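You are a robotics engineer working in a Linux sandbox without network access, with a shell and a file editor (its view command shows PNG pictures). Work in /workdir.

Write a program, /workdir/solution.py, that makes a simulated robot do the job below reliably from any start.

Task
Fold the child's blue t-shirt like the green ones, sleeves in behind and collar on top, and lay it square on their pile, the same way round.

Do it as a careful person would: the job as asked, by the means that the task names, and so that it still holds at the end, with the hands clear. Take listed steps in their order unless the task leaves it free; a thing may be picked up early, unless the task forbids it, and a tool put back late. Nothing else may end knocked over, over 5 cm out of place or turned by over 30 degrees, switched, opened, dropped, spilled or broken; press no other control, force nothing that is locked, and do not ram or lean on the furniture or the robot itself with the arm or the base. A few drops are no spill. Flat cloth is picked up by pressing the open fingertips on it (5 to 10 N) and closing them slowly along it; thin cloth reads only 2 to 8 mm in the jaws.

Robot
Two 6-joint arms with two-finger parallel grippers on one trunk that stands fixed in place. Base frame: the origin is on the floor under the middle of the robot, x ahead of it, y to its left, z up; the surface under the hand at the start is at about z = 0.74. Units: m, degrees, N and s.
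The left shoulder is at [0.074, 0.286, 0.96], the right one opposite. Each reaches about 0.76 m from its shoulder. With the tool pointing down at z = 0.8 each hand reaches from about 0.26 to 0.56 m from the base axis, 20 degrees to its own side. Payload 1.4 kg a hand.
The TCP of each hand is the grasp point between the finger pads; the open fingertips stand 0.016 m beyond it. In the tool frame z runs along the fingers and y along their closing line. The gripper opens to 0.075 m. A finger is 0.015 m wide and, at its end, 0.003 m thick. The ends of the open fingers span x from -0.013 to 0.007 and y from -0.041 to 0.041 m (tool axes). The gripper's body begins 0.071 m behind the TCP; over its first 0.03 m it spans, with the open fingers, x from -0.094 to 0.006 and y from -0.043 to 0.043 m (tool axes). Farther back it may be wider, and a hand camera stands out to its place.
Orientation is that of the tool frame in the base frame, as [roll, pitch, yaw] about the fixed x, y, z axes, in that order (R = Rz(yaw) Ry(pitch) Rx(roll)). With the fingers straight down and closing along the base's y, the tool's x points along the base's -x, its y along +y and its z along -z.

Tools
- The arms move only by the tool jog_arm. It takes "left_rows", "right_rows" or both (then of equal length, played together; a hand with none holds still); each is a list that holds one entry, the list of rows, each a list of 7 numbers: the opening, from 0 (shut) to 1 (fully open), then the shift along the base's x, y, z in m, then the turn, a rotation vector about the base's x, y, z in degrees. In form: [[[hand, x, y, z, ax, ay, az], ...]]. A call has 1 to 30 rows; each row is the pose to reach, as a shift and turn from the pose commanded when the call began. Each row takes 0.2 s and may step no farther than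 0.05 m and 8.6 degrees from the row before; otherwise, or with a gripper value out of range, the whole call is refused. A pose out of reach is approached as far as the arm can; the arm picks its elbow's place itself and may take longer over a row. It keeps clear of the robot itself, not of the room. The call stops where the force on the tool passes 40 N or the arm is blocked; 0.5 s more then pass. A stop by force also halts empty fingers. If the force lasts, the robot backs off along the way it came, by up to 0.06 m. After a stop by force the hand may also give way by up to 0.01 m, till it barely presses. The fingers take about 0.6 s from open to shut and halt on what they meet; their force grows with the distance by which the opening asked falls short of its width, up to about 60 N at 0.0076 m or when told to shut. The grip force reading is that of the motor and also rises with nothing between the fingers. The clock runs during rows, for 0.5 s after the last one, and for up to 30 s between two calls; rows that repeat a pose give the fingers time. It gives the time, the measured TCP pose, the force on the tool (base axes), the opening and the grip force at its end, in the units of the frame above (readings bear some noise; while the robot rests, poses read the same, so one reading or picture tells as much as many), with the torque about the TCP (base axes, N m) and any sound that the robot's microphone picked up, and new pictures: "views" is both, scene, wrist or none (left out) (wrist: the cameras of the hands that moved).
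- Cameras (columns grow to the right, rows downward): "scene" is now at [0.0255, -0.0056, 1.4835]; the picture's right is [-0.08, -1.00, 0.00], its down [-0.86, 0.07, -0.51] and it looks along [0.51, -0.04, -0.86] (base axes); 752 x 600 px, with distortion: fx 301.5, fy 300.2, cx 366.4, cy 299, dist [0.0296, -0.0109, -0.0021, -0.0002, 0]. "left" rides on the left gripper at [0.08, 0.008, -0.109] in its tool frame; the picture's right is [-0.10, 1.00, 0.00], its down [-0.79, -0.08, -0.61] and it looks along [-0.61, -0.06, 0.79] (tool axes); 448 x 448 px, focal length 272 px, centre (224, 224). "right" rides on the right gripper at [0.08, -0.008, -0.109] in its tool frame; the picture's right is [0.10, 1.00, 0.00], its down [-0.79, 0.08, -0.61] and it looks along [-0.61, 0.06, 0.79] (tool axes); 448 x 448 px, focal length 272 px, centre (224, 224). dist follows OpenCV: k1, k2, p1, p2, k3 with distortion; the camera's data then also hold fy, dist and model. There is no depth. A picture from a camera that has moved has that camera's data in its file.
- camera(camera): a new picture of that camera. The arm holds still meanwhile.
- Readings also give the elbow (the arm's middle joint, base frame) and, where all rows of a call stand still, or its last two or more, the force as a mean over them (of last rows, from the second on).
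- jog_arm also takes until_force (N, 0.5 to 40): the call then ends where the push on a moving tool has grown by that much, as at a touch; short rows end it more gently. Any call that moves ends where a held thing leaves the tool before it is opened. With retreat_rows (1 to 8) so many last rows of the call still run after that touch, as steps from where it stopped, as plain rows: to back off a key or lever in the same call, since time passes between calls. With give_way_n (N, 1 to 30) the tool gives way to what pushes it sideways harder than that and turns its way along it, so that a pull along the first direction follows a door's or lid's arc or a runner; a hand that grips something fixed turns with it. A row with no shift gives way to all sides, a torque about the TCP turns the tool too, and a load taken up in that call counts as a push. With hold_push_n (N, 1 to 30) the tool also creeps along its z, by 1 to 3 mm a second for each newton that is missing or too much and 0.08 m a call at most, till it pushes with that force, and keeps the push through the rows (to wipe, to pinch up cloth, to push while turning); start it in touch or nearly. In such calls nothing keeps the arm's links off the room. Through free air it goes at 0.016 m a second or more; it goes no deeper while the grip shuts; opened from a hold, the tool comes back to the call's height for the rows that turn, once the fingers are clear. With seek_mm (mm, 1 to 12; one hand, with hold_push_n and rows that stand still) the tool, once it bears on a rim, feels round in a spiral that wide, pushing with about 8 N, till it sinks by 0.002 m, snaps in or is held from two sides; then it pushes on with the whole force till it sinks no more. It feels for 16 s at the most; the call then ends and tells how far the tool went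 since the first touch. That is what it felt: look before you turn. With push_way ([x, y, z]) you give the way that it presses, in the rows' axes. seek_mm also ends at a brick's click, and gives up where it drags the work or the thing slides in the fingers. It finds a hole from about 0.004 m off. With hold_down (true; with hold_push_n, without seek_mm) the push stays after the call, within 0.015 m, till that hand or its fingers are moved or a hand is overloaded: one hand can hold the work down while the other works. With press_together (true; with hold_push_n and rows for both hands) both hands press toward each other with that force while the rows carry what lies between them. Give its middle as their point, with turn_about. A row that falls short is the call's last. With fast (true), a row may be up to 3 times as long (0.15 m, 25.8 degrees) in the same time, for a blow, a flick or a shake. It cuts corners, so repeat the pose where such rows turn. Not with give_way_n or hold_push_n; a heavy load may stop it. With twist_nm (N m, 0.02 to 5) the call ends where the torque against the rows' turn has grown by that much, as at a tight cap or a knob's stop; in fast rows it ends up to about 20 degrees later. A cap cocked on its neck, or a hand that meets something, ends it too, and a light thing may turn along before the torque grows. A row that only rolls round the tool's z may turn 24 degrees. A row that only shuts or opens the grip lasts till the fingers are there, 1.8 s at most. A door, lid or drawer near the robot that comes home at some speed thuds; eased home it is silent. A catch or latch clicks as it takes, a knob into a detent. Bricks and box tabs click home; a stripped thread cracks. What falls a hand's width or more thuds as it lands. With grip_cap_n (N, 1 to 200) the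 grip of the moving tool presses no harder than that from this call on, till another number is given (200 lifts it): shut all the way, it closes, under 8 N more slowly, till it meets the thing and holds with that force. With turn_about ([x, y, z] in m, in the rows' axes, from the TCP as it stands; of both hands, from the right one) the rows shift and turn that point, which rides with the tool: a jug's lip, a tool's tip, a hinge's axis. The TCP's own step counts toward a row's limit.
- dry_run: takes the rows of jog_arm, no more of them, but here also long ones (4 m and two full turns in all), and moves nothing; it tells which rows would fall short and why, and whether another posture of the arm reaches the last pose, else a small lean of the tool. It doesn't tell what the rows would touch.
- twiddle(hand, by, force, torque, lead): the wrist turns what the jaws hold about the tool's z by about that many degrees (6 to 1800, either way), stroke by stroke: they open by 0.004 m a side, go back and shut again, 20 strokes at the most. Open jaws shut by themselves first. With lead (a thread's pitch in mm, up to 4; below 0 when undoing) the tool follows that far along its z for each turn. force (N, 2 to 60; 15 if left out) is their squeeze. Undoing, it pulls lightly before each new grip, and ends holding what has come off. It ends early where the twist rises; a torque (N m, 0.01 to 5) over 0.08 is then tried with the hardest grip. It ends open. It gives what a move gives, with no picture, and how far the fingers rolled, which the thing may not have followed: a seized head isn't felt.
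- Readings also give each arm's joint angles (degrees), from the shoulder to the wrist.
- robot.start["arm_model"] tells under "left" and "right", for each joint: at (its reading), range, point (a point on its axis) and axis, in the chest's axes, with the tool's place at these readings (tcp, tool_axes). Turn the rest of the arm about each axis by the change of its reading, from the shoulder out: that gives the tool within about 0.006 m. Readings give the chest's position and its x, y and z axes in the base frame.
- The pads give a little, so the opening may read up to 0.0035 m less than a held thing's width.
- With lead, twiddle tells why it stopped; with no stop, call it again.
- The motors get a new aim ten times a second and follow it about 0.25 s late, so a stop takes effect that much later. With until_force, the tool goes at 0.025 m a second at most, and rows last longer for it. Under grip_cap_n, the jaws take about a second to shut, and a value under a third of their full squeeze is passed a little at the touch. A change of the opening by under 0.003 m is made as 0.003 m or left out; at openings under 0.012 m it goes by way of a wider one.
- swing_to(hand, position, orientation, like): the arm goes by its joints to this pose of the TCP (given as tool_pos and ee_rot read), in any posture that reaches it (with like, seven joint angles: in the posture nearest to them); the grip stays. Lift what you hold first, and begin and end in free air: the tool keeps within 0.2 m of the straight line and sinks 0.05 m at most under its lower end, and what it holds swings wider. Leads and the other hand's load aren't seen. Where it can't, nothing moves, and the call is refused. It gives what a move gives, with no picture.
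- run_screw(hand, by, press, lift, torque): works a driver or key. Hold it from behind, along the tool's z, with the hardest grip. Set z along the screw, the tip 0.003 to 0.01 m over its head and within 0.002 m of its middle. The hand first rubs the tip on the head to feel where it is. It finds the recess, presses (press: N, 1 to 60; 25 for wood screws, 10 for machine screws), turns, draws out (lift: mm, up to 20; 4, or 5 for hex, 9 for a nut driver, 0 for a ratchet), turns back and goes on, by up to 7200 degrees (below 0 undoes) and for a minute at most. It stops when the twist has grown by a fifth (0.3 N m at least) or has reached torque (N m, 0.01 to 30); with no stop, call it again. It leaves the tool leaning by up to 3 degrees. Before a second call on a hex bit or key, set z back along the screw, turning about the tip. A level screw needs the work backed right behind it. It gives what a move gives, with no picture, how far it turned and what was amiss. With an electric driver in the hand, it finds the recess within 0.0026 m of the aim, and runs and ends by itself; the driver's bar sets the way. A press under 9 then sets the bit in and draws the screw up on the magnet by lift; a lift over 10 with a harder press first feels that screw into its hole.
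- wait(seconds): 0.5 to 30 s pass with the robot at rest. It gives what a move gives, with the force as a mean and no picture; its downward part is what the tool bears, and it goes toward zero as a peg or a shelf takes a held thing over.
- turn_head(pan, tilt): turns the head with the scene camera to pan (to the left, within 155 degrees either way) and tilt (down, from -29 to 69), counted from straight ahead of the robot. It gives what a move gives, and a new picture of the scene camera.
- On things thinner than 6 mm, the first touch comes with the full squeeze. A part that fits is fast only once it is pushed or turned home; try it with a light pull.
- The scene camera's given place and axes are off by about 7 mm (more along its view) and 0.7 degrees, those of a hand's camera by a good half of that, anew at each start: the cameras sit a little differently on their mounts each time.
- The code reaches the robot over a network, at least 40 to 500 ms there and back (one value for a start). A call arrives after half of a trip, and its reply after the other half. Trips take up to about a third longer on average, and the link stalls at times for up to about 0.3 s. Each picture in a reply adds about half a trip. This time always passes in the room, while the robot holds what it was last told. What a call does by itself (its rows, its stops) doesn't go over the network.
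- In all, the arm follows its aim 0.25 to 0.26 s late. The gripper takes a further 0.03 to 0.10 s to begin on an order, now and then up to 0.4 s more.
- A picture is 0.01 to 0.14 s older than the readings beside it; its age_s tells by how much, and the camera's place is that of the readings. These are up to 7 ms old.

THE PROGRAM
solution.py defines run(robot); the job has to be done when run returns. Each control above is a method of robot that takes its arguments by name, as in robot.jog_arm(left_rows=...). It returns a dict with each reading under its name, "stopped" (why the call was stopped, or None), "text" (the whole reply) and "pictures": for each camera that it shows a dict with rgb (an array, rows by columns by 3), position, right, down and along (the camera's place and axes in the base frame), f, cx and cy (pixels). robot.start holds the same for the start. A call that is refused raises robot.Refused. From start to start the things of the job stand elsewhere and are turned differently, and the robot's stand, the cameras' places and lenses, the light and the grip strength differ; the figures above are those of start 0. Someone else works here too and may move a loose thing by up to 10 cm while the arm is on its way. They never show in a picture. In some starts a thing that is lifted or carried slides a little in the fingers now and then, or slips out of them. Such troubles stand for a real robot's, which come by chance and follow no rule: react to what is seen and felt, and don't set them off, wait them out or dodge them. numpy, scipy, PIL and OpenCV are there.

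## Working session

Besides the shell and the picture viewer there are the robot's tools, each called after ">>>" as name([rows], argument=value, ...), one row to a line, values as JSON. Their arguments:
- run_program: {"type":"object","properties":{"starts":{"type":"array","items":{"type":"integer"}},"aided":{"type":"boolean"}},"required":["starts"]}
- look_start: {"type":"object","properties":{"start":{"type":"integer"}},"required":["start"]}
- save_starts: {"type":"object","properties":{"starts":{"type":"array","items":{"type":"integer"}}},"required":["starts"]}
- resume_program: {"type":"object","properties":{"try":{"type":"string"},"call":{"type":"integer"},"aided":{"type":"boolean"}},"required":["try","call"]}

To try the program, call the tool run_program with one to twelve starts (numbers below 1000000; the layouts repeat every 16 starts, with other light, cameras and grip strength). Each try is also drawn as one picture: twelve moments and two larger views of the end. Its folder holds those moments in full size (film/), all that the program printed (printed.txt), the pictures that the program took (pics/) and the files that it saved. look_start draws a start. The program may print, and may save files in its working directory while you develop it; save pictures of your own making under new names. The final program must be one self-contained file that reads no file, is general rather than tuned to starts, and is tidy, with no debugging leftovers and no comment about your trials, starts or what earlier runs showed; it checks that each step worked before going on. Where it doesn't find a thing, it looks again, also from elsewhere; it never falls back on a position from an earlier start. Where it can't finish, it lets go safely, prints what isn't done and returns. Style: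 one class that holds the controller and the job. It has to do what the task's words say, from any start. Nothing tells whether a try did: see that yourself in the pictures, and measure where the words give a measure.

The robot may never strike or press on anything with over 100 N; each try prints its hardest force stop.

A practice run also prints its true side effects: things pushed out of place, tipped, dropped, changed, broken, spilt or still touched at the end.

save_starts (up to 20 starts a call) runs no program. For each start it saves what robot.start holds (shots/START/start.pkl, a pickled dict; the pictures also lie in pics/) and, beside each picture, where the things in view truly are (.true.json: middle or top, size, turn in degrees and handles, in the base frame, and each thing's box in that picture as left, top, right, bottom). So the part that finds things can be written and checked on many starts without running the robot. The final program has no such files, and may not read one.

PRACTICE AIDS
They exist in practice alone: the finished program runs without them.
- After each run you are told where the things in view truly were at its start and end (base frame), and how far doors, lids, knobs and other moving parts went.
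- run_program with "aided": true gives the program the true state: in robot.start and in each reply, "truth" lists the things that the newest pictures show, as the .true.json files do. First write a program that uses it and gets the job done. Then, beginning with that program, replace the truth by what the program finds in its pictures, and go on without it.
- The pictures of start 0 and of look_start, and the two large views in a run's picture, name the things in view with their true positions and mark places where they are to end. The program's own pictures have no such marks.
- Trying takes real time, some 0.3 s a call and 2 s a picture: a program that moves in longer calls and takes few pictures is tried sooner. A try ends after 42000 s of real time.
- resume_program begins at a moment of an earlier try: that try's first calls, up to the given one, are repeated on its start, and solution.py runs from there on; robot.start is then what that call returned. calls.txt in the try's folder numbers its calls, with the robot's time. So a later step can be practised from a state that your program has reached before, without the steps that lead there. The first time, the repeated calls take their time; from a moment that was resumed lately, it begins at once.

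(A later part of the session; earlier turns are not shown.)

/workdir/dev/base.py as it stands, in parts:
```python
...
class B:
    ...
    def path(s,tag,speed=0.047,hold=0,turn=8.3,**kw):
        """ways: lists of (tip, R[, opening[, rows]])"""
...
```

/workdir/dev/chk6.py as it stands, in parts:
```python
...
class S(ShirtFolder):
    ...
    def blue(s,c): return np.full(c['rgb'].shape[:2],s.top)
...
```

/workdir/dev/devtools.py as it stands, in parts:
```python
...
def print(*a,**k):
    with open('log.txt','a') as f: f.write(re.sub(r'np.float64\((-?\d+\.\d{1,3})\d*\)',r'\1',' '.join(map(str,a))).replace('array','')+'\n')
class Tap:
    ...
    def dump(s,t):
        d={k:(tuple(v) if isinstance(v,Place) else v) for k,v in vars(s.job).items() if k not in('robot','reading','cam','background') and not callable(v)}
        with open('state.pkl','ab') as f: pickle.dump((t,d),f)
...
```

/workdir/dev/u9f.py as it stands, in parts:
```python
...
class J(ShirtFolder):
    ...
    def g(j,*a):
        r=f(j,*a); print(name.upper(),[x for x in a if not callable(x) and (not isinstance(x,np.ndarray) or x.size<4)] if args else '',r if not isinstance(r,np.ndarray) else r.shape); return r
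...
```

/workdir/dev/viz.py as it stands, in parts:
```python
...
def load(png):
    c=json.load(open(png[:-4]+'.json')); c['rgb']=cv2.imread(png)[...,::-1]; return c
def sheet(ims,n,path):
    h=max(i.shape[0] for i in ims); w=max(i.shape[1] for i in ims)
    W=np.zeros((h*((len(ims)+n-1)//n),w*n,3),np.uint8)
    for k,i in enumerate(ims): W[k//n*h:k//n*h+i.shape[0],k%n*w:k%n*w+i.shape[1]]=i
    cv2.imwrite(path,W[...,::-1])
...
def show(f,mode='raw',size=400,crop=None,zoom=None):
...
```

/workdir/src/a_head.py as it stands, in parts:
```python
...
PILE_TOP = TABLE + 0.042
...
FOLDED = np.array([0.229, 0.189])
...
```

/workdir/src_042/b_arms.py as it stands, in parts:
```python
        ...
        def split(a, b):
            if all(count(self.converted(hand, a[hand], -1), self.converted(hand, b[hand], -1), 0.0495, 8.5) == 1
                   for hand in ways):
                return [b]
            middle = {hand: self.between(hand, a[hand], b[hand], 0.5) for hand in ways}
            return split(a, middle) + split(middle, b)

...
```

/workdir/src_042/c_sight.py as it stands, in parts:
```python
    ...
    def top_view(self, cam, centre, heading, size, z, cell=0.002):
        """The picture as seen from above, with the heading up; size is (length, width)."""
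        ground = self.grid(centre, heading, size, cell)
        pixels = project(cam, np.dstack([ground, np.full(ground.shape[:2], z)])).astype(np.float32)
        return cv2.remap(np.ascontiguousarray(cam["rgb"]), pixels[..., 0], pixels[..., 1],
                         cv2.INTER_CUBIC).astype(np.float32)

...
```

```bash
cd /workdir; grep -v "^ *>" runs/042_start85/log.txt | grep -v "^show_hand\|^rest" | cut -c1-230 | head -150
```

```text
   pic1 truth [[0.477, 0.247, 0.741], [0.411, 0.257, 0.741], [0.369, 0.263, 0.745], [0.56, 0.242, 0.741], [0.372, 0.31, 0.741]] 0.24 0.813 []
CAL [ 1.429  5.24  -5.933 -6.017  2.12   6.341] {'left': ([ 0.23 ,  0.055, -0.01 ,  0.333,  0.653, -0.767]), 'right': ([-0.043, -0.243,  0.478, -0.515, -0.486,  2.177])}
   pic22 truth [[0.477, 0.247, 0.741], [0.411, 0.257, 0.741], [0.369, 0.263, 0.745], [0.56, 0.242, 0.741], [0.372, 0.31, 0.741]] 0.24 0.813 []
SIGHT_PILE  Place(centre=([ 0.677, -0.053]), heading=74.725)
   pic23 truth [[0.477, 0.247, 0.741], [0.411, 0.257, 0.741], [0.369, 0.263, 0.745], [0.56, 0.242, 0.741], [0.372, 0.31, 0.741]] 0.24 0.813 []
TABLE (44.0, 0.248) [0.314 0.27 ] -21.060000000000002
RES left [0.9 0.6 0.4 0.7 1.1 0.6 1.  1.  0.1 1.7]
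RES right [0.9 0.2 0.7 0.9 0.6 0.6 0.4 0.1 0.6 1.6]
   pic24 truth [[0.477, 0.247, 0.741], [0.411, 0.257, 0.741], [0.369, 0.263, 0.745], [0.56, 0.242, 0.741], [0.372, 0.31, 0.741]] 0.24 0.813 []
SIGHT_PILE  Place(centre=([ 0.676, -0.053]), heading=74.308)
slide_pile<g t=71.0 w=80 |l [ 0.677 -0.052  0.804] e[0 1 2] F[-8  5  2] w74.8
slide_pile<g t=76.5 w=115 |l [0.685 0.398 0.782] e[ 6  1 12] F[-10  -4   3] w74.6
SLIDE_PILE [Place(centre=([0.578, 0.586]), heading=-21.060)] Place(centre=([0.679, 0.398]), heading=53.269)
   pic26 truth [[0.477, 0.247, 0.741], [0.411, 0.257, 0.741], [0.369, 0.262, 0.745], [0.546, 0.267, 0.741], [0.372, 0.309, 0.741]] 0.23 0.813 []
SIGHT_PILE  Place(centre=([0.658, 0.251]), heading=68.451)
slide_pile<g t=84.9 w=132 |l [0.659 0.251 0.805] e[2 0 3] F[-8  2  1] w74.8
slide_pile<g t=91.7 w=203 |l [0.601 0.602 0.791] e[16  3 21] F[6 4 2] w74.6
slide_pile<g t=93.0 w=206 |l [0.558 0.591 0.789] e[ 8  0 19] F[ 9 10  1] w74.6
SLIDE_PILE [Place(centre=([0.56 , 0.593]), heading=-21.060)] Place(centre=([0.56 , 0.593]), heading=-21.060)
   pic28 truth [[0.473, 0.255, 0.741], [0.405, 0.256, 0.741], [0.363, 0.257, 0.746], [0.499, 0.323, 0.753], [0.356, 0.306, 0.741]] 0.24 0.812 [([0.585, 0.565], 46.0), ([0.581, 0.564], 43.0)]
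SIGHT_PILE  Place(centre=([0.589, 0.553]), heading=-41.204)
slide_pile<g t=100.8 w=215 |l [0.59  0.554 0.805] e[1 1 3] F[-9 -5  0] w74.8
slide_pile<g t=103.1 w=220 |l [0.545 0.61  0.786] e[18  0 16] F[4 1 4] w74.6
SLIDE_PILE [Place(centre=([0.535, 0.603]), heading=-21.060)] Place(centre=([0.535, 0.603]), heading=-21.060)
   pic30 truth [[0.473, 0.255, 0.741], [0.405, 0.256, 0.741], [0.363, 0.257, 0.746], [0.499, 0.323, 0.753], [0.356, 0.306, 0.741]] 0.24 0.812 [([0.535, 0.611], 60.0), ([0.528, 0.615], 57.0)]
SIGHT_PILE  Place(centre=([0.545, 0.601]), heading=-27.366)
   pic31 truth [[0.473, 0.255, 0.741], [0.405, 0.256, 0.741], [0.363, 0.257, 0.746], [0.499, 0.323, 0.753], [0.356, 0.306, 0.741]] 0.24 0.812 [([0.535, 0.611], 60.0), ([0.528, 0.615], 57.0)]
   plan [0.566 0.347] [0.373 0.166] True [3, 2] [0.072, 0.092]
pinch<hang t=113.0 w=231 |l [0.514 0.366 0.859] e[-1  0  1] F[-12  -1  -2] w37.8 |r [0.361 0.086 0.86 ] e[ 2 -1  2] F[-8 -6 -1] w38.0
pinch<hang t=114.5 w=241 |l [0.558 0.341 0.764] e[1 0 4] F[8 0 0] w37.8 |r [0.384 0.174 0.764] e[3 0 4] F[-4 -6  1] w38.0
pinch<hang t=117.7 w=316 |l [0.548 0.34  0.743] e[ 5  0 13] F[ 0 -1  4] w0.0 |r [0.386 0.177 0.753] e[14 16 24] F[8 8 3] w3.6
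put_down<hang t=118.9 w=345 |l [0.548 0.34  0.745] e[5 0 4] F[-1  0  1] w38.0
let_go<put_down t=130.1 w=486 |r [ 0.221 -0.489  0.97 ] e[ 1  1 -1] F[-2  3 -3] w37.6
let_go<put_down t=131.0 w=488 |r [ 0.2   -0.549  0.979] e[ 0  1 -1] F[-2  4 -3] w37.6
TURN_OVER  None
   pic33 truth [[0.47, 0.253, 0.741], [0.401, 0.253, 0.741], [0.358, 0.254, 0.745], [0.49, 0.323, 0.752], [0.355, 0.306, 0.741]] 0.25 0.808 [([0.535, 0.611], 60.0), ([0.528, 0.615], 57.0)]
SIGHT_PILE  Place(centre=([0.544, 0.6  ]), heading=-28.980)
   pic34 truth [[0.47, 0.253, 0.741], [0.401, 0.253, 0.741], [0.358, 0.254, 0.745], [0.49, 0.323, 0.752], [0.355, 0.306, 0.741]] 0.25 0.808 [([0.535, 0.611], 60.0), ([0.528, 0.615], 57.0)]
   plan [0.547 0.326] [0.377 0.165] True [3, 2] [0.058, 0.091]
pinch<hang t=139.8 w=506 |l [0.539 0.324 0.764] e[2 0 4] F[2 0 1] w38.0 |r [0.383 0.175 0.764] e[-1  2  4] F[-1 -4  1] w37.6
pinch<hang t=142.8 w=580 |l [0.532 0.325 0.746] e[ 8  2 15] F[-3  0  5] w3.1 |r [0.387 0.178 0.753] e[11 17 24] F[1 4 3] w3.4
hang<turn_over t=146.4 w=662 |l [0.395 0.255 1.188] e[ 0 -2 -2] F[ 0  1 -4] w2.9 |r [0.393 0.043 1.184] e[-1  1 -6] F[-6 -5 -8] w3.4
tighten<hang t=147.2 w=677 |l [0.394 0.267 1.187] e[ 0 -3 -3] F[ 0 -1 -3] w2.9 |r [0.393 0.031 1.189] e[-2  0 -1] F[4 4 6] w3.4
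tighten<hang t=148.0 w=691 |l [0.393 0.286 1.187] e[-1 -1 -3] F[ 3 -1  5] w2.9 |r [0.393 0.014 1.188] e[-1  1 -2] F[-3 -2 -7] w3.4
tighten<hang t=148.8 w=707 |l [0.393 0.303 1.187] e[-1 -1 -3] F[ 2 -1  4] w2.9 |r [ 0.393 -0.003  1.187] e[-1  1 -3] F[5 5 8] w3.4
tighten<hang t=149.5 w=721 |l [0.393 0.32  1.187] e[-1 -2 -3] F[ 0 -1 -2] w2.9 |r [ 0.392 -0.019  1.187] e[-2  3 -3] F[-4 -4 -8] w3.4
tighten<hang t=150.3 w=734 |l [0.393 0.334 1.188] e[-1 -5 -2] F[ 1 -2  4] w2.9 |r [ 0.393 -0.035  1.19 ] e[-1  5  0] F[3 3 4] w3.4
lay_away<turn_over t=156.4 w=852 |l [0.752 0.292 0.761] e[ 0 -2  3] F[-15   2   4] w2.8 |r [ 0.621 -0.036  0.763] e[-2  5  5] F[-12  -5   0] w3.4
let_go<lay_away t=162.4 w=906 |l [0.201 0.548 0.981] e[ 1 -2  1] F[-1 -2 -2] w16.8 |r [ 0.198 -0.549  0.979] e[-2  1 -1] F[-2  5 -4] w16.4
TURN_OVER  None
   pic36 truth [[0.56, 0.1, 0.75], [0.548, -0.067, 0.745], [0.354, 0.186, 0.749], [0.735, 0.311, 0.747], [0.563, 0.342, 0.742]] 0.71 0.769 [([0.535, 0.611], 60.0), ([0.528, 0.615], 57.0)]
SIGHT_PILE  Place(centre=([0.544, 0.6  ]), heading=-29.010)
   pic37 truth [[0.56, 0.1, 0.75], [0.548, -0.067, 0.745], [0.354, 0.186, 0.749], [0.735, 0.311, 0.747], [0.563, 0.342, 0.742]] 0.71 0.769 [([0.535, 0.611], 60.0), ([0.528, 0.615], 57.0)]
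   plan [0.799 0.297] [0.353 0.182] False [3, 2] [0.065, 0.004]
   plan [0.353 0.182] [0.799 0.297] False [2, 3] [0.004, 0.065]
   plan [0.799 0.297] [0.421 0.119] False [3, 2] [0.065, 0.095]
   plan [0.421 0.119] [0.799 0.297] False [2, 3] [0.095, 0.065]
   plan [0.353 0.182] [ 0.543 -0.06 ] True [2, 1] [0.004, 0.008]
pinch<hang t=171.2 w=918 |l [0.331 0.257 0.89 ] e[0 2 0] F[-7  2 -1] w37.8 |r [ 0.479 -0.153  0.89 ] e[-2 -1  0] F[-7 -6 -1] w37.4
pinch<hang t=173.2 w=920 |l [0.366 0.18  0.762] e[ 3 -2  2] F[-4  3  3] w37.8 |r [ 0.552 -0.052  0.762] e[1 0 2] F[-4 -5  2] w37.4
pinch<hang t=176.1 w=969 |l [0.365 0.184 0.742] e[11 -2  6] F[ 4 -3  1] w2.8 |r [ 0.551 -0.054  0.745] e[13  4 16] F[2 2 2] w3.0
hang<turn_over t=180.7 w=1052 |l [0.394 0.298 1.185] e[-1 -2 -5] F[ 0  2 -2] w2.8 |r [0.394 0.002 1.187] e[ 0  2 -3] F[-4 -4 -8] w3.0
tighten<hang t=181.5 w=1061 |l [0.393 0.308 1.187] e[-1 -4 -3] F[5 0 7] w2.8 |r [ 0.392 -0.008  1.19 ] e[-2  4  0] F[-3 -1 -3] w3.0
lay_away<turn_over t=187.6 w=1153 |l [0.741 0.27  0.757] e[-2  0 -1] F[-11   1   2] w2.8 |r [ 0.631 -0.014  0.76 ] e[-2  3  2] F[-11  -4   1] w3.0
let_go<lay_away t=198.2 w=1264 |l [0.201 0.551 0.98 ] e[1 1 0] F[-2 -5 -3] w16.8 |r [ 0.199 -0.549  0.979] e[-1  1 -1] F[-1  4 -4] w16.0
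TURN_OVER  None
   pic39 truth [[0.342, 0.008, 0.753], [0.628, -0.034, 0.753], [0.766, 0.265, 0.753], [0.376, 0.288, 0.741], [0.549, 0.393, 0.742]] 0.95 0.763 [([0.535, 0.611], 60.0), ([0.528, 0.615], 57.0)]
SIGHT_PILE  Place(centre=([0.545, 0.601]), heading=-27.052)
   pic40 truth [[0.342, 0.008, 0.753], [0.628, -0.034, 0.753], [0.766, 0.265, 0.753], [0.376, 0.288, 0.741], [0.549, 0.393, 0.742]] 0.95 0.763 [([0.535, 0.611], 60.0), ([0.528, 0.615], 57.0)]
   plan [0.347 0.012] [ 0.629 -0.04 ] True [0, 1] [0.007, 0.006]
pinch<hang t=205.7 w=1276 |l [0.356 0.018 0.762] e[0 0 2] F[0 0 2] w37.8 |r [ 0.627 -0.029  0.765] e[1 0 5] F[6 3 1] w37.0
pinch<hang t=208.6 w=1335 |l [0.355 0.022 0.745] e[ 7 -4 11] F[-1  0  3] w2.4 |r [ 0.626 -0.028  0.749] e[15  8 22] F[-4 -2  4] w3.2
hang<turn_over t=213.4 w=1440 |l [0.394 0.279 1.187] e[ 0 -8 -3] F[-3 -3 -7] w2.3 |r [0.395 0.021 1.186] e[ 0  8 -4] F[5 4 4] w3.1
tighten<hang t=214.3 w=1456 |l [0.394 0.285 1.187] e[  0 -14  -3] F[-4 -4 -7] w2.3 |r [0.393 0.016 1.191] e[-1 16  1] F[4 6 5] w3.1
   pic42 truth [[0.395, 0.278, 1.185], [0.388, 0.021, 1.204], [0.38, -0.011, 0.862], [0.351, 0.29, 0.863], [0.392, 0.16, 0.788]] 0.15 1.21 []
lay_away<turn_over t=220.6 w=1588 |l [0.73  0.241 0.758] e[-3 -3  0] F[-15   3   3] w2.3 |r [0.644 0.013 0.764] e[1 5 6] F[1 1 0] w3.0
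let_go<lay_away t=230.9 w=1731 |l [0.2   0.548 0.979] e[ 0 -2 -1] F[-2 -4 -4] w16.3 |r [ 0.201 -0.551  0.98 ] e[ 1 -1  0] F[-2  2 -2] w17.0
TURN_OVER  laid
   pic43 truth [[0.744, 0.209, 0.751], [0.659, -0.019, 0.755], [0.339, 0.021, 0.742], [0.44, 0.338, 0.752], [0.336, 0.271, 0.746]] 0.83 0.779 [([0.535, 0.611], 60.0), ([0.528, 0.615], 57.0)]
SIGHT_PILE  Place(centre=([0.544, 0.601]), heading=-27.360)
   pic44 truth [[0.744, 0.209, 0.751], [0.659, -0.019, 0.755], [0.339, 0.021, 0.742], [0.44, 0.338, 0.752], [0.336, 0.271, 0.746]] 0.83 0.779 [([0.535, 0.611], 60.0), ([0.528, 0.615], 57.0)]
FIT_FLAT  (([0.33 , 0.282]), -23.226236464103266, 2.214)
   plan [0.764 0.233] [ 0.677 -0.006] True [0, 1] [0.031, 0.022]
pinch<hang t=236.6 w=1745 |l [0.719 0.245 0.764] e[3 2 4] F[-3  1  2] w37.3 |r [0.646 0.005 0.766] e[ 2 -2  6] F[3 2 1] w38.0
pinch<hang t=239.5 w=1803 |l [0.72  0.242 0.754] e[20 -3 27] F[4 1 2] w2.8 |r [0.645 0.008 0.753] e[16  9 27] F[-2 -1  2] w4.3
hang<turn_over t=243.5 w=1886 |l [0.394 0.269 1.187] e[ 0 -5 -3] F[-4  2 -7] w2.8 |r [0.395 0.027 1.189] e[ 1  1 -1] F[2 2 2] w4.3
tighten<hang t=244.3 w=1902 |l [0.394 0.277 1.187] e[ 0 -9 -3] F[-3 -3 -6] w2.8 |r [0.392 0.021 1.19 ] e[-2  7  0] F[4 6 6] w4.2
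   pic46 truth [[0.434, 0.242, 1.165], [0.392, 0.016, 1.183], [0.392, 0.005, 0.843], [0.351, 0.317, 0.923], [0.37, 0.24, 0.831]] 0.16 1.203 []
lay_away<turn_over t=250.6 w=2041 |l [0.73  0.238 0.76 ] e[-1 -2  2] F[11 -2 -2] w2.8 |r [0.642 0.015 0.763] e[-2  3  5] F[-2  0  0] w4.1
let_go<lay_away t=260.8 w=2184 |l [0.2   0.551 0.979] e[ 0  1 -1] F[-3 -7 -4] w16.7 |r [ 0.202 -0.549  0.98 ] e[2 1 0] F[-2  5 -3] w16.1
TURN_OVER  laid
   pic47 truth [[0.797, 0.215, 0.746], [0.649, -0.001, 0.745], [0.315, 0.072, 0.741], [0.512, 0.391, 0.747], [0.372, 0.326, 0.742]] 0.86 0.765 [([0.535, 0.611], 60.0), ([0.528, 0.615], 57.0)]
SIGHT_PILE  Place(centre=([0.544, 0.601]), heading=-28.613)
   pic48 truth [[0.797, 0.215, 0.746], [0.649, -0.001, 0.745], [0.315, 0.072, 0.741], [0.512, 0.391, 0.747], [0.372, 0.326, 0.742]] 0.86 0.765 [([0.535, 0.611], 60.0), ([0.528, 0.615], 57.0)]
FIT_FLAT  (([0.366, 0.336]), -31.287854552469238, 1.221)
   plan [0.792 0.217] [0.679 0.012] False [0, 1] [0.006, 0.032]
   plan [0.792 0.217] [0.679 0.012] False [0, 1] [0.006, 0.032]
   plan [0.679 0.012] [0.792 0.217] False [1, 0] [0.032, 0.006]
   plan [0.321 0.065] [0.679 0.012] True [2, 1] [0.009, 0.032]
pinch<hang t=268.5 w=2200 |l [0.33  0.073 0.761] e[3 0 1] F[-3  1  2] w37.7 |r [0.642 0.013 0.762] e[ 2 -1  2] F[-11  -5   2] w37.1
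pinch<hang t=271.5 w=2284 |l [0.327 0.076 0.743] e[ 8 -4  8] F[ 1 -1  4] w2.9 |r [0.638 0.017 0.75 ] e[13 11 24] F[-10  -5   4] w2.6
hang<turn_over t=275.7 w=2378 |l [0.392 0.307 1.187] e[-2 -2 -3] F[-4 -2 -8] w2.8 |r [ 0.396 -0.006  1.186] e[ 2  3 -4] F[-2 -2 -6] w2.6
tighten<hang t=276.5 w=2394 |l [0.393 0.319 1.188] e[-2 -3 -2] F[ 0 -1 -1] w2.8 |r [ 0.395 -0.016  1.188] e[ 0  6 -2] F[-5 -3 -9] w2.6
lay_away<turn_over t=282.5 w=2522 |l [0.743 0.277 0.757] e[-3 -1 -1] F[-14   2   3] w2.6 |r [ 0.628 -0.021  0.763] e[-1  5  5] F[-5 -1  0] w2.6
let_go<lay_away t=288.1 w=2561 |l [0.2   0.549 0.98 ] e[ 0 -1  0] F[-3 -5 -4] w16.6 |r [ 0.201 -0.549  0.981] e[1 1 1] F[-3  5 -4] w16.6
TURN_OVER  None
   pic50 truth [[0.415, 0.039, 0.742], [0.626, -0.031, 0.745], [0.768, 0.27, 0.746], [0.4, 0.239, 0.741], [0.542, 0.364, 0.742]] 0.8 0.775 [([0.535, 0.611], 60.0), ([0.528, 0.615], 57.0)]
SIGHT_PILE  Place(centre=([0.543, 0.601]), heading=-28.051)
   pic51 truth [[0.415, 0.039, 0.742], [0.626, -0.031, 0.745], [0.768, 0.27, 0.746], [0.4, 0.239, 0.741], [0.542, 0.364, 0.742]] 0.8 0.775 [([0.535, 0.611], 60.0), ([0.528, 0.615], 57.0)]
   plan [0.744 0.2  ] [0.349 0.191] True [2, 3] [0.074, 0.07]
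pinch<hang t=296.1 w=2572 |l [0.651 0.251 0.859] e[-1  1  1] F[-6  1  2] w37.6 |r [0.338 0.108 0.862] e[ 1 -2  4] F[-6 -7 -1] w37.6
pinch<hang t=297.7 w=2578 |l [0.716 0.209 0.766] e[2 1 6] F[0 0 1] w37.6 |r [0.356 0.2   0.763] e[0 0 3] F[-8 -8  1] w37.6
pinch<hang t=300.6 w=2643 |l [0.716 0.21  0.753] e[18 -1 27] F[ 4 -1  2] w2.2 |r [0.357 0.201 0.751] e[ 9 15 23] F[2 2 4] w3.2
hang<turn_over t=307.1 w=2818 |l [0.396 0.321 1.186] e[ 2 -8 -4] F[ 0  0 -4] w2.0 |r [ 0.392 -0.022  1.187] e[-2  7 -3] F[2 3 1] w3.1
tighten<hang t=307.8 w=2845 |l [0.396 0.329 1.187] e[  2 -12  -3] F[ 4 -4  7] w2.0 |r [ 0.393 -0.031  1.194] e[-2 11  4] F[-4  0 -5] w3.1
lay_away<turn_over t=314.0 w=3034 |l [0.751 0.286 0.76 ] e[ 1 -2  2] F[-15   0   3] w2.0 |r [ 0.624 -0.028  0.762] e[-1  7  4] F[7 3 0] w3.1
let_go<lay_away t=319.6 w=3097 |l [0.2   0.552 0.979] e[ 0  2 -1] F[ 1 -1  1] w17.0 |r [ 0.2   -0.548  0.984] e[0 2 4] F[-2  5 -4] w16.1
TURN_OVER  None
   pic53 truth [[0.42, 0.107, 0.749], [0.553, 0.367, 0.745], [0.713, 0.314, 0.746], [0.607, 0.012, 0.755], [0.555, 0.202, 0.746]] 0.57 0.785 [([0.535, 0.611], 60.0), ([0.528, 0.615], 57.0)]
SIGHT_PILE  Place(centre=([0.544, 0.6  ]), heading=-28.100)
   pic54 truth [[0.42, 0.107, 0.749], [0.553, 0.367, 0.745], [0.713, 0.314, 0.746], [0.607, 0.012, 0.755], [0.555, 0.202, 0.746]] 0.57 0.785 [([0.535, 0.611], 60.0), ([0.528, 0.615], 57.0)]
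   plan [0.802 0.324] [0.673 0.003] False [2, 3] [0.09, 0.067]
   plan [0.673 0.003] [0.802 0.324] False [3, 2] [0.067, 0.09]
   plan [0.802 0.324] [ 0.65  -0.025] False [2, 3] [0.09, 0.057]
   plan [ 0.65  -0.025] [0.802 0.324] False [3, 2] [0.057, 0.09]
   plan [0.802 0.324] [0.427 0.115] False [2, 0] [0.09, 0.01]
   plan [0.427 0.115] [0.802 0.324] False [0, 2] [0.01, 0.09]
   plan [0.802 0.324] [0.701 0.122] False [2, 3] [0.09, 0.145]
   plan [0.701 0.122] [0.802 0.324] False [3, 2] [0.145, 0.09]
   plan [0.703 0.361] [ 0.65  -0.025] True [2, 3] [0.048, 0.057]
pinch<hang t=328.4 w=3117 |l [0.705 0.351 0.766] e[1 1 6] F[13  2 -2] w37.9 |r [ 0.653 -0.012  0.766] e[2 1 6] F[-8 -4  3] w37.1
pinch<hang t=331.4 w=3194 |l [0.706 0.348 0.752] e[18 -1 25] F[-6 -1  5] w2.9 |r [ 0.654 -0.009  0.754] e[18 12 28] F[-1  0  2] w3.6
hang<turn_over t=335.8 w=3314 |l [0.393 0.33  1.186] e[-2 -4 -4] F[-1  0 -1] w2.8 |r [ 0.395 -0.03   1.189] e[ 1  4 -1] F[-4 -4 -9] w3.5
tighten<hang t=336.6 w=3331 |l [0.392 0.339 1.187] e[-2 -7 -3] F[-1 -2  0] w2.8 |r [ 0.393 -0.039  1.191] e[-1  7  1] F[4 5 6] w3.5
lay_away<turn_over t=342.6 w=3452 |l [0.754 0.294 0.762] e[ 0 -4  4] F[-13   1   3] w2.8 |r [ 0.62  -0.041  0.76 ] e[-1  4  2] F[1 1 1] w3.4
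let_go<lay_away t=348.2 w=3490 |l [0.2   0.546 0.982] e[ 0 -4  2] F[-2 -3 -4] w16.7 |r [ 0.2   -0.551  0.98 ] e[ 0 -1  0] F[-2  3 -2] w16.3
TURN_OVER  None
   pic56 truth [[0.376, 0.061, 0.751], [0.449, 0.331, 0.746], [0.801, 0.317, 0.746], [0.589, -0.045, 0.746], [0.625, 0.203, 0.746]] 0.69 0.779 [([0.535, 0.611], 60.0), ([0.528, 0.615], 57.0)]
SIGHT_PILE  Place(centre=([0.545, 0.601]), heading=-27.173)
   pic57 truth [[0.376, 0.061, 0.751], [0.449, 0.331, 0.746], [0.801, 0.317, 0.746], [0.589, -0.045, 0.746], [0.625, 0.203, 0.746]] 0.69 0.779 [([0.535, 0.611], 60.0), ([0.528, 0.615], 57.0)]
   plan [0.447 0.342] [0.38 0.06] True [1, 0] [0.011, 0.004]
pinch<hang t=356.2 w=3501 |l [0.422 0.361 0.86 ] e[-2  1  2] F[-2 -1  0] w37.7 |r [ 0.367 -0.008  0.859] e[1 1 1] F[-5 -7  0] w37.3
pinch<hang t=357.8 w=3502 |l [0.455 0.336 0.763] e[0 2 3] F[-4  0  1] w37.7 |r [0.39  0.066 0.764] e[1 1 4] F[2 1 1] w37.3
pinch<hang t=360.8 w=3538 |l [0.45  0.33  0.742] e[ 7 -2  8] F[1 1 1] w2.8 |r [0.39  0.064 0.745] e[10  9 14] F[-2 -2  3] w2.4
hang<turn_over t=365.9 w=3605 |l [0.393 0.283 1.188] e[-1 -5 -2] F[ 4 -1  6] w2.8 |r [0.392 0.02  1.187] e[-2  9 -3] F[ 0  1 -2] w2.4
tighten<hang t=366.7 w=3614 |l [0.392 0.29  1.187] e[ -2 -11  -3] F[-2  0 -4] w2.8 |r [0.39  0.013 1.19 ] e[-4 14  0] F[3 6 5] w2.4
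   pic59 truth [[0.378, 0.011, 1.2], [0.393, 0.278, 1.194], [0.375, 0.292, 0.873], [0.352, -0.015, 0.842], [0.429, 0.19, 0.796]] 0.14 1.206 []
lay_turned<turn_over t=371.9 w=3677 |l [0.348 0.157 0.764] e[ 5 -2  2] F[-5  3  1] w2.8 |r [0.594 0.097 0.769] e[-3  5  7] F[-11  -8   2] w2.4
let_go<lay_turned t=378.7 w=3760 |r [ 0.201 -0.548  0.979] e[ 1  2 -1] F[-2  2 -2] w16.4
lay_turned<turn_over t=380.1 w=3777 |l [0.363 0.04  0.764] e[0 0 2] F[-4  3  0] w2.8
```

```bash
cd /workdir; cat dev/lanes.py dev/lib.py dev/ed.py; ls runs/042_start85 | tr '\n' ' '
```

```text
"""lanes.py RUN SIZE PATTERN [starts]: one row per lane"""
import sys,glob,re; sys.path.insert(0,'/workdir/dev'); import viz,numpy as np
run,size,pat=sys.argv[1],int(sys.argv[2]),sys.argv[3]; rows=[]; import os; Z=os.environ.get('Z')
for d in sorted(glob.glob(f'/workdir/runs/{run}_*')):
    if len(sys.argv)>4 and d.split('start')[-1] not in sys.argv[4:]: continue
    rows.append([viz.show(f,'top',size,zoom=Z) for f in sorted(glob.glob(d+'/p*scene*.pkl')) if re.search(pat,f.split('/')[-1])])
n=min(max(map(len,rows)),2000//size); blank=np.zeros((size,size,3),np.uint8)
viz.sheet([i for r in rows for i in (r[-n:]+[blank]*n)[:n]],n,'/workdir/tmp/r.png')
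import sys,glob,pickle,numpy as np,cv2
sys.path.insert(0,'/workdir/dev'); import viz
exec(''.join(open(f).read() for f in sorted(glob.glob('/workdir/src/[a-y]_*.py'))))
np.set_printoptions(precision=3,suppress=True,linewidth=160)
class R_: start=pickle.load(open('/workdir/shots/0/start.pkl','rb'))
j=ShirtFolder(R_)
import __main__; __main__.Pile=namedtuple("Pile","centre heading length width"); __main__.Place=Place
def load(f): return pickle.load(open(f,'rb'))
def sub(f,a,b):
    f='/workdir/src/'+f; s=open(f).read(); assert s.count(a)==1,(f,a,s.count(a)); open(f,'w').write(s.replace(a,b))
def between(f,a,b,new):
    f='/workdir/src/'+f; s=open(f).read(); i=s.index(a); k=s.index(b,i) if b else len(s); open(f,'w').write(s[:i]+new+s[k:])
calls.txt film film.png log.txt p001_scene_look_around.pkl p022_scene_sight_pile.pkl p023_scene_prepare.pkl p024_scene_sight_pile.pkl p026_scene_sight_pile.pkl p028_scene_sight_pile.pkl p030_scene_sight_pile.pkl p031_scene_spread.pkl p033_scene_sight_pile.pkl p034_scene_spread.pkl p036_scene_sight_pile.pkl p037_scene_spread.pkl p039_scene_sight_pile.pkl p040_scene_spread.pkl p042_scene_turn_over.pkl p043_scene_sight_pile.pkl p044_scene_spread.pkl p046_scene_turn_over.pkl p047_scene_sight_pile.pkl p048_scene_spread.pkl p050_scene_sight_pile.pkl p051_scene_spread.pkl p053_scene_sight_pile.pkl p054_scene_spread.pkl p056_scene_sight_pile.pkl p057_scene_spread.pkl p059_scene_turn_over.pkl p060_scene_sight_pile.pkl p061_scene_spread.pkl p063_scene_turn_over.pkl p064_scene_sight_pile.pkl p065_scene_spread.pkl p067_scene_fold_sides.pkl p069_scene_fold_sides.pkl p071_scene_fold_sides.pkl p073_scene_fold_sides.pkl p075_scene_fold_collar.pkl p076_scene_attempt.pkl p077_scene_stack.pkl p078_scene_sight_pile.pkl p080_scene_sight_pile.pkl p082_scene_sight_pile.pkl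 p084_scene_sight_pile.pkl p086_scene_sight_pile.pkl p088_scene_sight_pile.pkl p090_scene_sight_pile.pkl p092_scene_sight_pile.pkl p094_scene_sight_pile.pkl p095_scene_look_around.pkl p096_scene_sight_pile.pkl p098_scene_sight_pile.pkl p099_scene_spread.pkl p101_scene_sight_pile.pkl p102_scene_spread.pkl p104_scene_sight_pile.pkl p105_scene_spread.pkl p107_scene_sight_pile.pkl p108_scene_spread.pkl p110_scene_sight_pile.pkl p111_scene_spread.pkl p113_scene_sight_pile.pkl p114_scene_spread.pkl p116_scene_sight_pile.pkl p117_scene_spread.pkl p119_scene_turn_over.pkl p120_scene_sight_pile.pkl p121_scene_spread.pkl p123_scene_sight_pile.pkl p124_scene_spread.pkl p126_scene_turn_over.pkl p127_scene_sight_pile.pkl p128_scene_spread.pkl p130_scene_sight_pile.pkl p131_scene_spread.pkl p132_scene_look_around.pkl p133_scene_sight_pile.pkl p135_scene_sight_pile.pkl p137_scene_sight_pile.pkl p139_scene_sight_pile.pkl p141_scene_sight_pile.pkl p143_scene_sight_pile.pkl p145_scene_sight_pile.pkl p147_scene_sight_pile.pkl p149_scene_sight_pile.pkl p150_scene_end.pkl p151_right_v0.pkl p152_right_v1.pkl pics printed.txt solution.py state.pkl 
```

```bash
cd /workdir; cat dev/viz.py; python - <<'E'
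import sys,glob,re; sys.path.insert(0,'dev'); import viz
fs=[f for f in sorted(glob.glob('runs/042_start85/p*scene*.pkl')) if re.search('spread|prepare|attempt',f)]
print(len(fs)); viz.sheet([viz.show(f,'top',330) for f in fs],6,'tmp/r.png')
E
```

```text
import numpy as np, cv2, pickle, json
def project(cam,P):
    d=np.asarray(P,float)-cam['position']
    z=d@np.array(cam['along']); x=d@np.array(cam['right'])/z; y=d@np.array(cam['down'])/z
    if 'dist' in cam:
        k1,k2,p1,p2,k3=cam['dist']; r2=np.minimum(x*x+y*y,4); g=1+k1*r2+k2*r2**2+k3*r2**3
        x,y=x*g+2*p1*x*y+p2*(r2+2*x*x),y*g+p1*(r2+2*y*y)+2*p2*x*y
    return np.stack([cam['cx']+cam['f']*x,cam['cy']+cam.get('fy',cam['f'])*y],-1)
def top(cam,z=0.742,res=0.002,xr=(-0.1,1.0),yr=(-0.9,0.8)):
    X,Y=np.meshgrid(np.arange(xr[1],xr[0],-res),np.arange(yr[1],yr[0],-res),indexing='ij')
    uv=project(cam,np.stack([X,Y,np.full_like(X,z)],-1)).astype(np.float32)
    return cv2.remap(np.ascontiguousarray(cam['rgb']),uv[...,0],uv[...,1],cv2.INTER_CUBIC), (lambda p:(int(round((yr[1]-p[1])/res)),int(round((xr[1]-p[0])/res))))
def load(png):
    c=json.load(open(png[:-4]+'.json')); c['rgb']=cv2.imread(png)[...,::-1]; return c
def sheet(ims,n,path):
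    h=max(i.shape[0] for i in ims); w=max(i.shape[1] for i in ims)
    W=np.zeros((h*((len(ims)+n-1)//n),w*n,3),np.uint8)
    for k,i in enumerate(ims): W[k//n*h:k//n*h+i.shape[0],k%n*w:k%n*w+i.shape[1]]=i
    cv2.imwrite(path,W[...,::-1])
COL=[(255,0,0),(255,140,0),(0,200,0),(0,255,255),(255,0,255)]
def keys(c):
    for t in c.get('truth',[]):
        if 'blue' in t['name']: return np.array(t['own_corners']+[t['neck']])
    return []
def show(f,mode='raw',size=400,crop=None,zoom=None):
    c=pickle.load(open(f,'rb')); K=keys(c)
    if mode=='top':
        if zoom:
            w=float(zoom); b=[t for t in c['truth'] if 'blue' in t['name']][0]; x,y=b['centre'][:2]
            im,px=top(c,z=b['centre'][2],res=w/size,xr=(x-w/2,x+w/2-1e-6),yr=(y-w/2,y+w/2-1e-6)); im=im.copy()
        else: im,px=top(c,res=0.75/size,xr=(0.15,0.9),yr=(-0.35,0.4) if crop is None else crop); im=im.copy()
        for k,col in zip(K,COL): cv2.circle(im,px(k),3,col,-1)
    else:
        im=np.ascontiguousarray(c['rgb']); o=np.zeros(2)
        if 'dist' in c:
            x0,y0,w=crop or (176,40,400); im=im[y0:y0+w,x0:x0+w]; o=np.array([x0,y0])
        k_=size/im.shape[0]; im=cv2.resize(im,None,fx=k_,fy=k_,interpolation=cv2.INTER_CUBIC)
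        for k,col in zip(K,COL): cv2.circle(im,tuple(((project(c,k)-o)*k_).astype(int).tolist()),3,col,-1)
        for h,t in c.get('tips',{}).items(): cv2.drawMarker(im,tuple(np.clip((project(c,t)-o)*k_,-1e4,1e4).astype(int).tolist()),(255,255,0),0,8)
    cv2.putText(im,f.split('/')[-2][-7:]+' '+f.split('/')[-1][:-4],(3,12),0,.42,(255,0,0),1)
    return im
if __name__=='__main__':
    import sys,glob
    n=int(sys.argv[1]); size=int(sys.argv[2]); ims=[]
    for a in sys.argv[3:]:
        mode='raw'
        if a.startswith('top:'): mode='top'; a=a[4:]
        for f in sorted(glob.glob(a)): ims.append(show(f,mode,size))
    sheet(ims,n,'/workdir/tmp/r.png')
24
```

View /workdir/tmp/r.png

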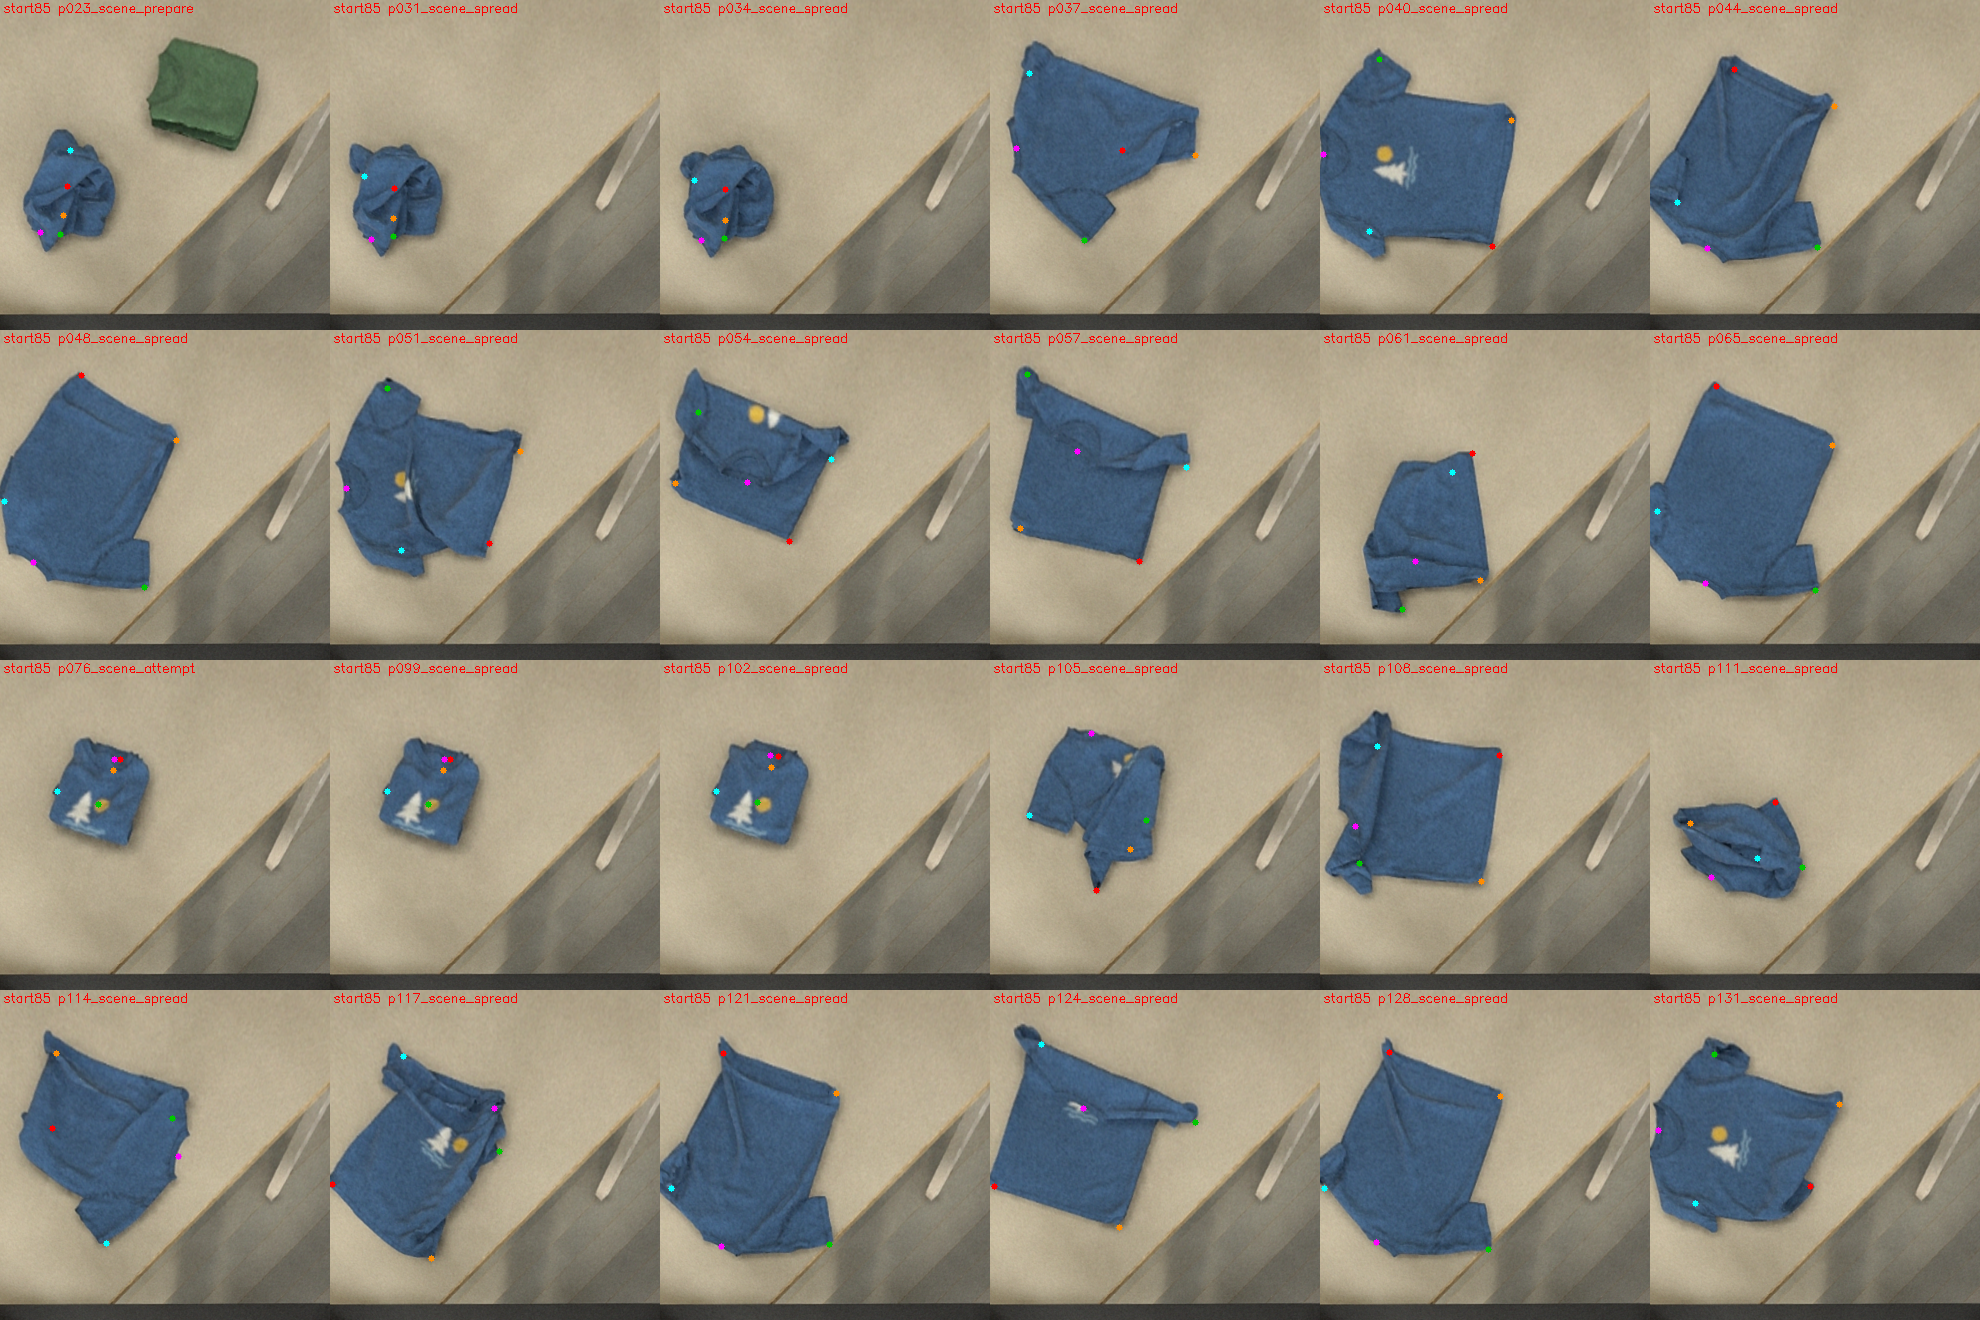

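```bash
cd /workdir; for d in runs/042_*; do echo "$d: $(grep -E '^(TURN_OVER|FIT_FLAT|ATTEMPT|DRAG_IN)' $d/log.txt | sed -E 's/TURN_OVER +/ /; s/FIT_FLAT.*, ([0-9.]+)\)$/[\1]/; s/ATTEMPT +(.{1,4}).*/ |A \1|/; s/DRAG_IN.*/ drag/' | tr -d '\n')"; done
cat > dev/pileset.py <<'E'
import sys; sys.path.insert(0,'/workdir/dev'); from lib import *
S=[]
for f in sorted(glob.glob('/workdir/runs/0[34]*/p*scene*.pkl')):
    if int(f.split('/')[-2][:3])<39: continue
    c=load(f); g=sorted([u for u in c['truth'] if 'green' in u['name']],key=lambda u:-u['centre'][2])
    if len(g)==2:
        key=(f.split('/')[-2],tuple(g[0]['centre']),g[0]['yaw'])
        top=j.top_view(c,np.array(g[0]['centre'][:2]),g[0]['yaw']+90,FOLDED-0.06,PILE_TOP)
        cov=j.blue({'rgb':top}).mean()>0.2
        if not any(s[0]==(key,cov) for s in S): S.append(((key,cov),f,[(u['centre'][:2],u['yaw']+90) for u in g],cov))
pickle.dump([s[1:] for s in S],open('/workdir/tmp/pileset.pkl','wb')); print(len(S),sum(s[-1] for s in S))
E
python dev/pileset.py
```

```text
runs/042_start80:  None turned laid[0.696] |A 0.89|
runs/042_start81:  None None None None turned laid[0.857] |A None| None None turned laid[0.910] |A None|
runs/042_start82:  None turned laidFIT_FLAT  (([ 0.284, -0.01 ]), 1.4893075009484835, np.float32(0.7914776)) |A 0.68|
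runs/042_start83:  None turned laid[0.767] |A 0.88|
runs/042_start84:  None None turned laidFIT_FLAT  (([ 0.324, -0.033]), 6.792346159132443, np.float32(0.608059)) |A 0.69|
runs/042_start85:  None None None laid[2.214] laid[1.221] None None None turned laidFIT_FLAT  (([0.315, 0.284]), -21.910401521389886, np.float32(0.649841)) |A None| None None None None None None laid[1.767] None laid[1.254] None |A None|
runs/042_start86:  None turned laid[0.776] |A 0.80|
runs/042_start88:  None turned laidFIT_FLAT  (([ 0.282, -0.   ]), -0.23247454772243753, np.float32(0.5070214)) |A 0.69|
runs/042_start89:  None turned laid[1.142] laid[0.749] |A None| None None None laid[1.535] laidFIT_FLAT  (([ 0.292, -0.016]), 2.086345000336003, np.float32(0.742899)) |A 1.59|
runs/042_start93:  None None turned laid[1.249] laid[1.339] laid[1.321] None laid[0.821] |A None| drag None None laid[9.686] None laid[0.803] |A 1.10|
runs/042_start94:  None turned laidFIT_FLAT  (([0.303, 0.066]), -8.365238465699205, np.float32(1.1688874)) laid[1.339] laid[1.499] None None laid[1.107] |A 0.53|
runs/042_start95:  None turned laidFIT_FLAT  (([0.276, 0.004]), 0.08242675325322328, np.float32(0.615877)) |A 0.75|
244 26
```

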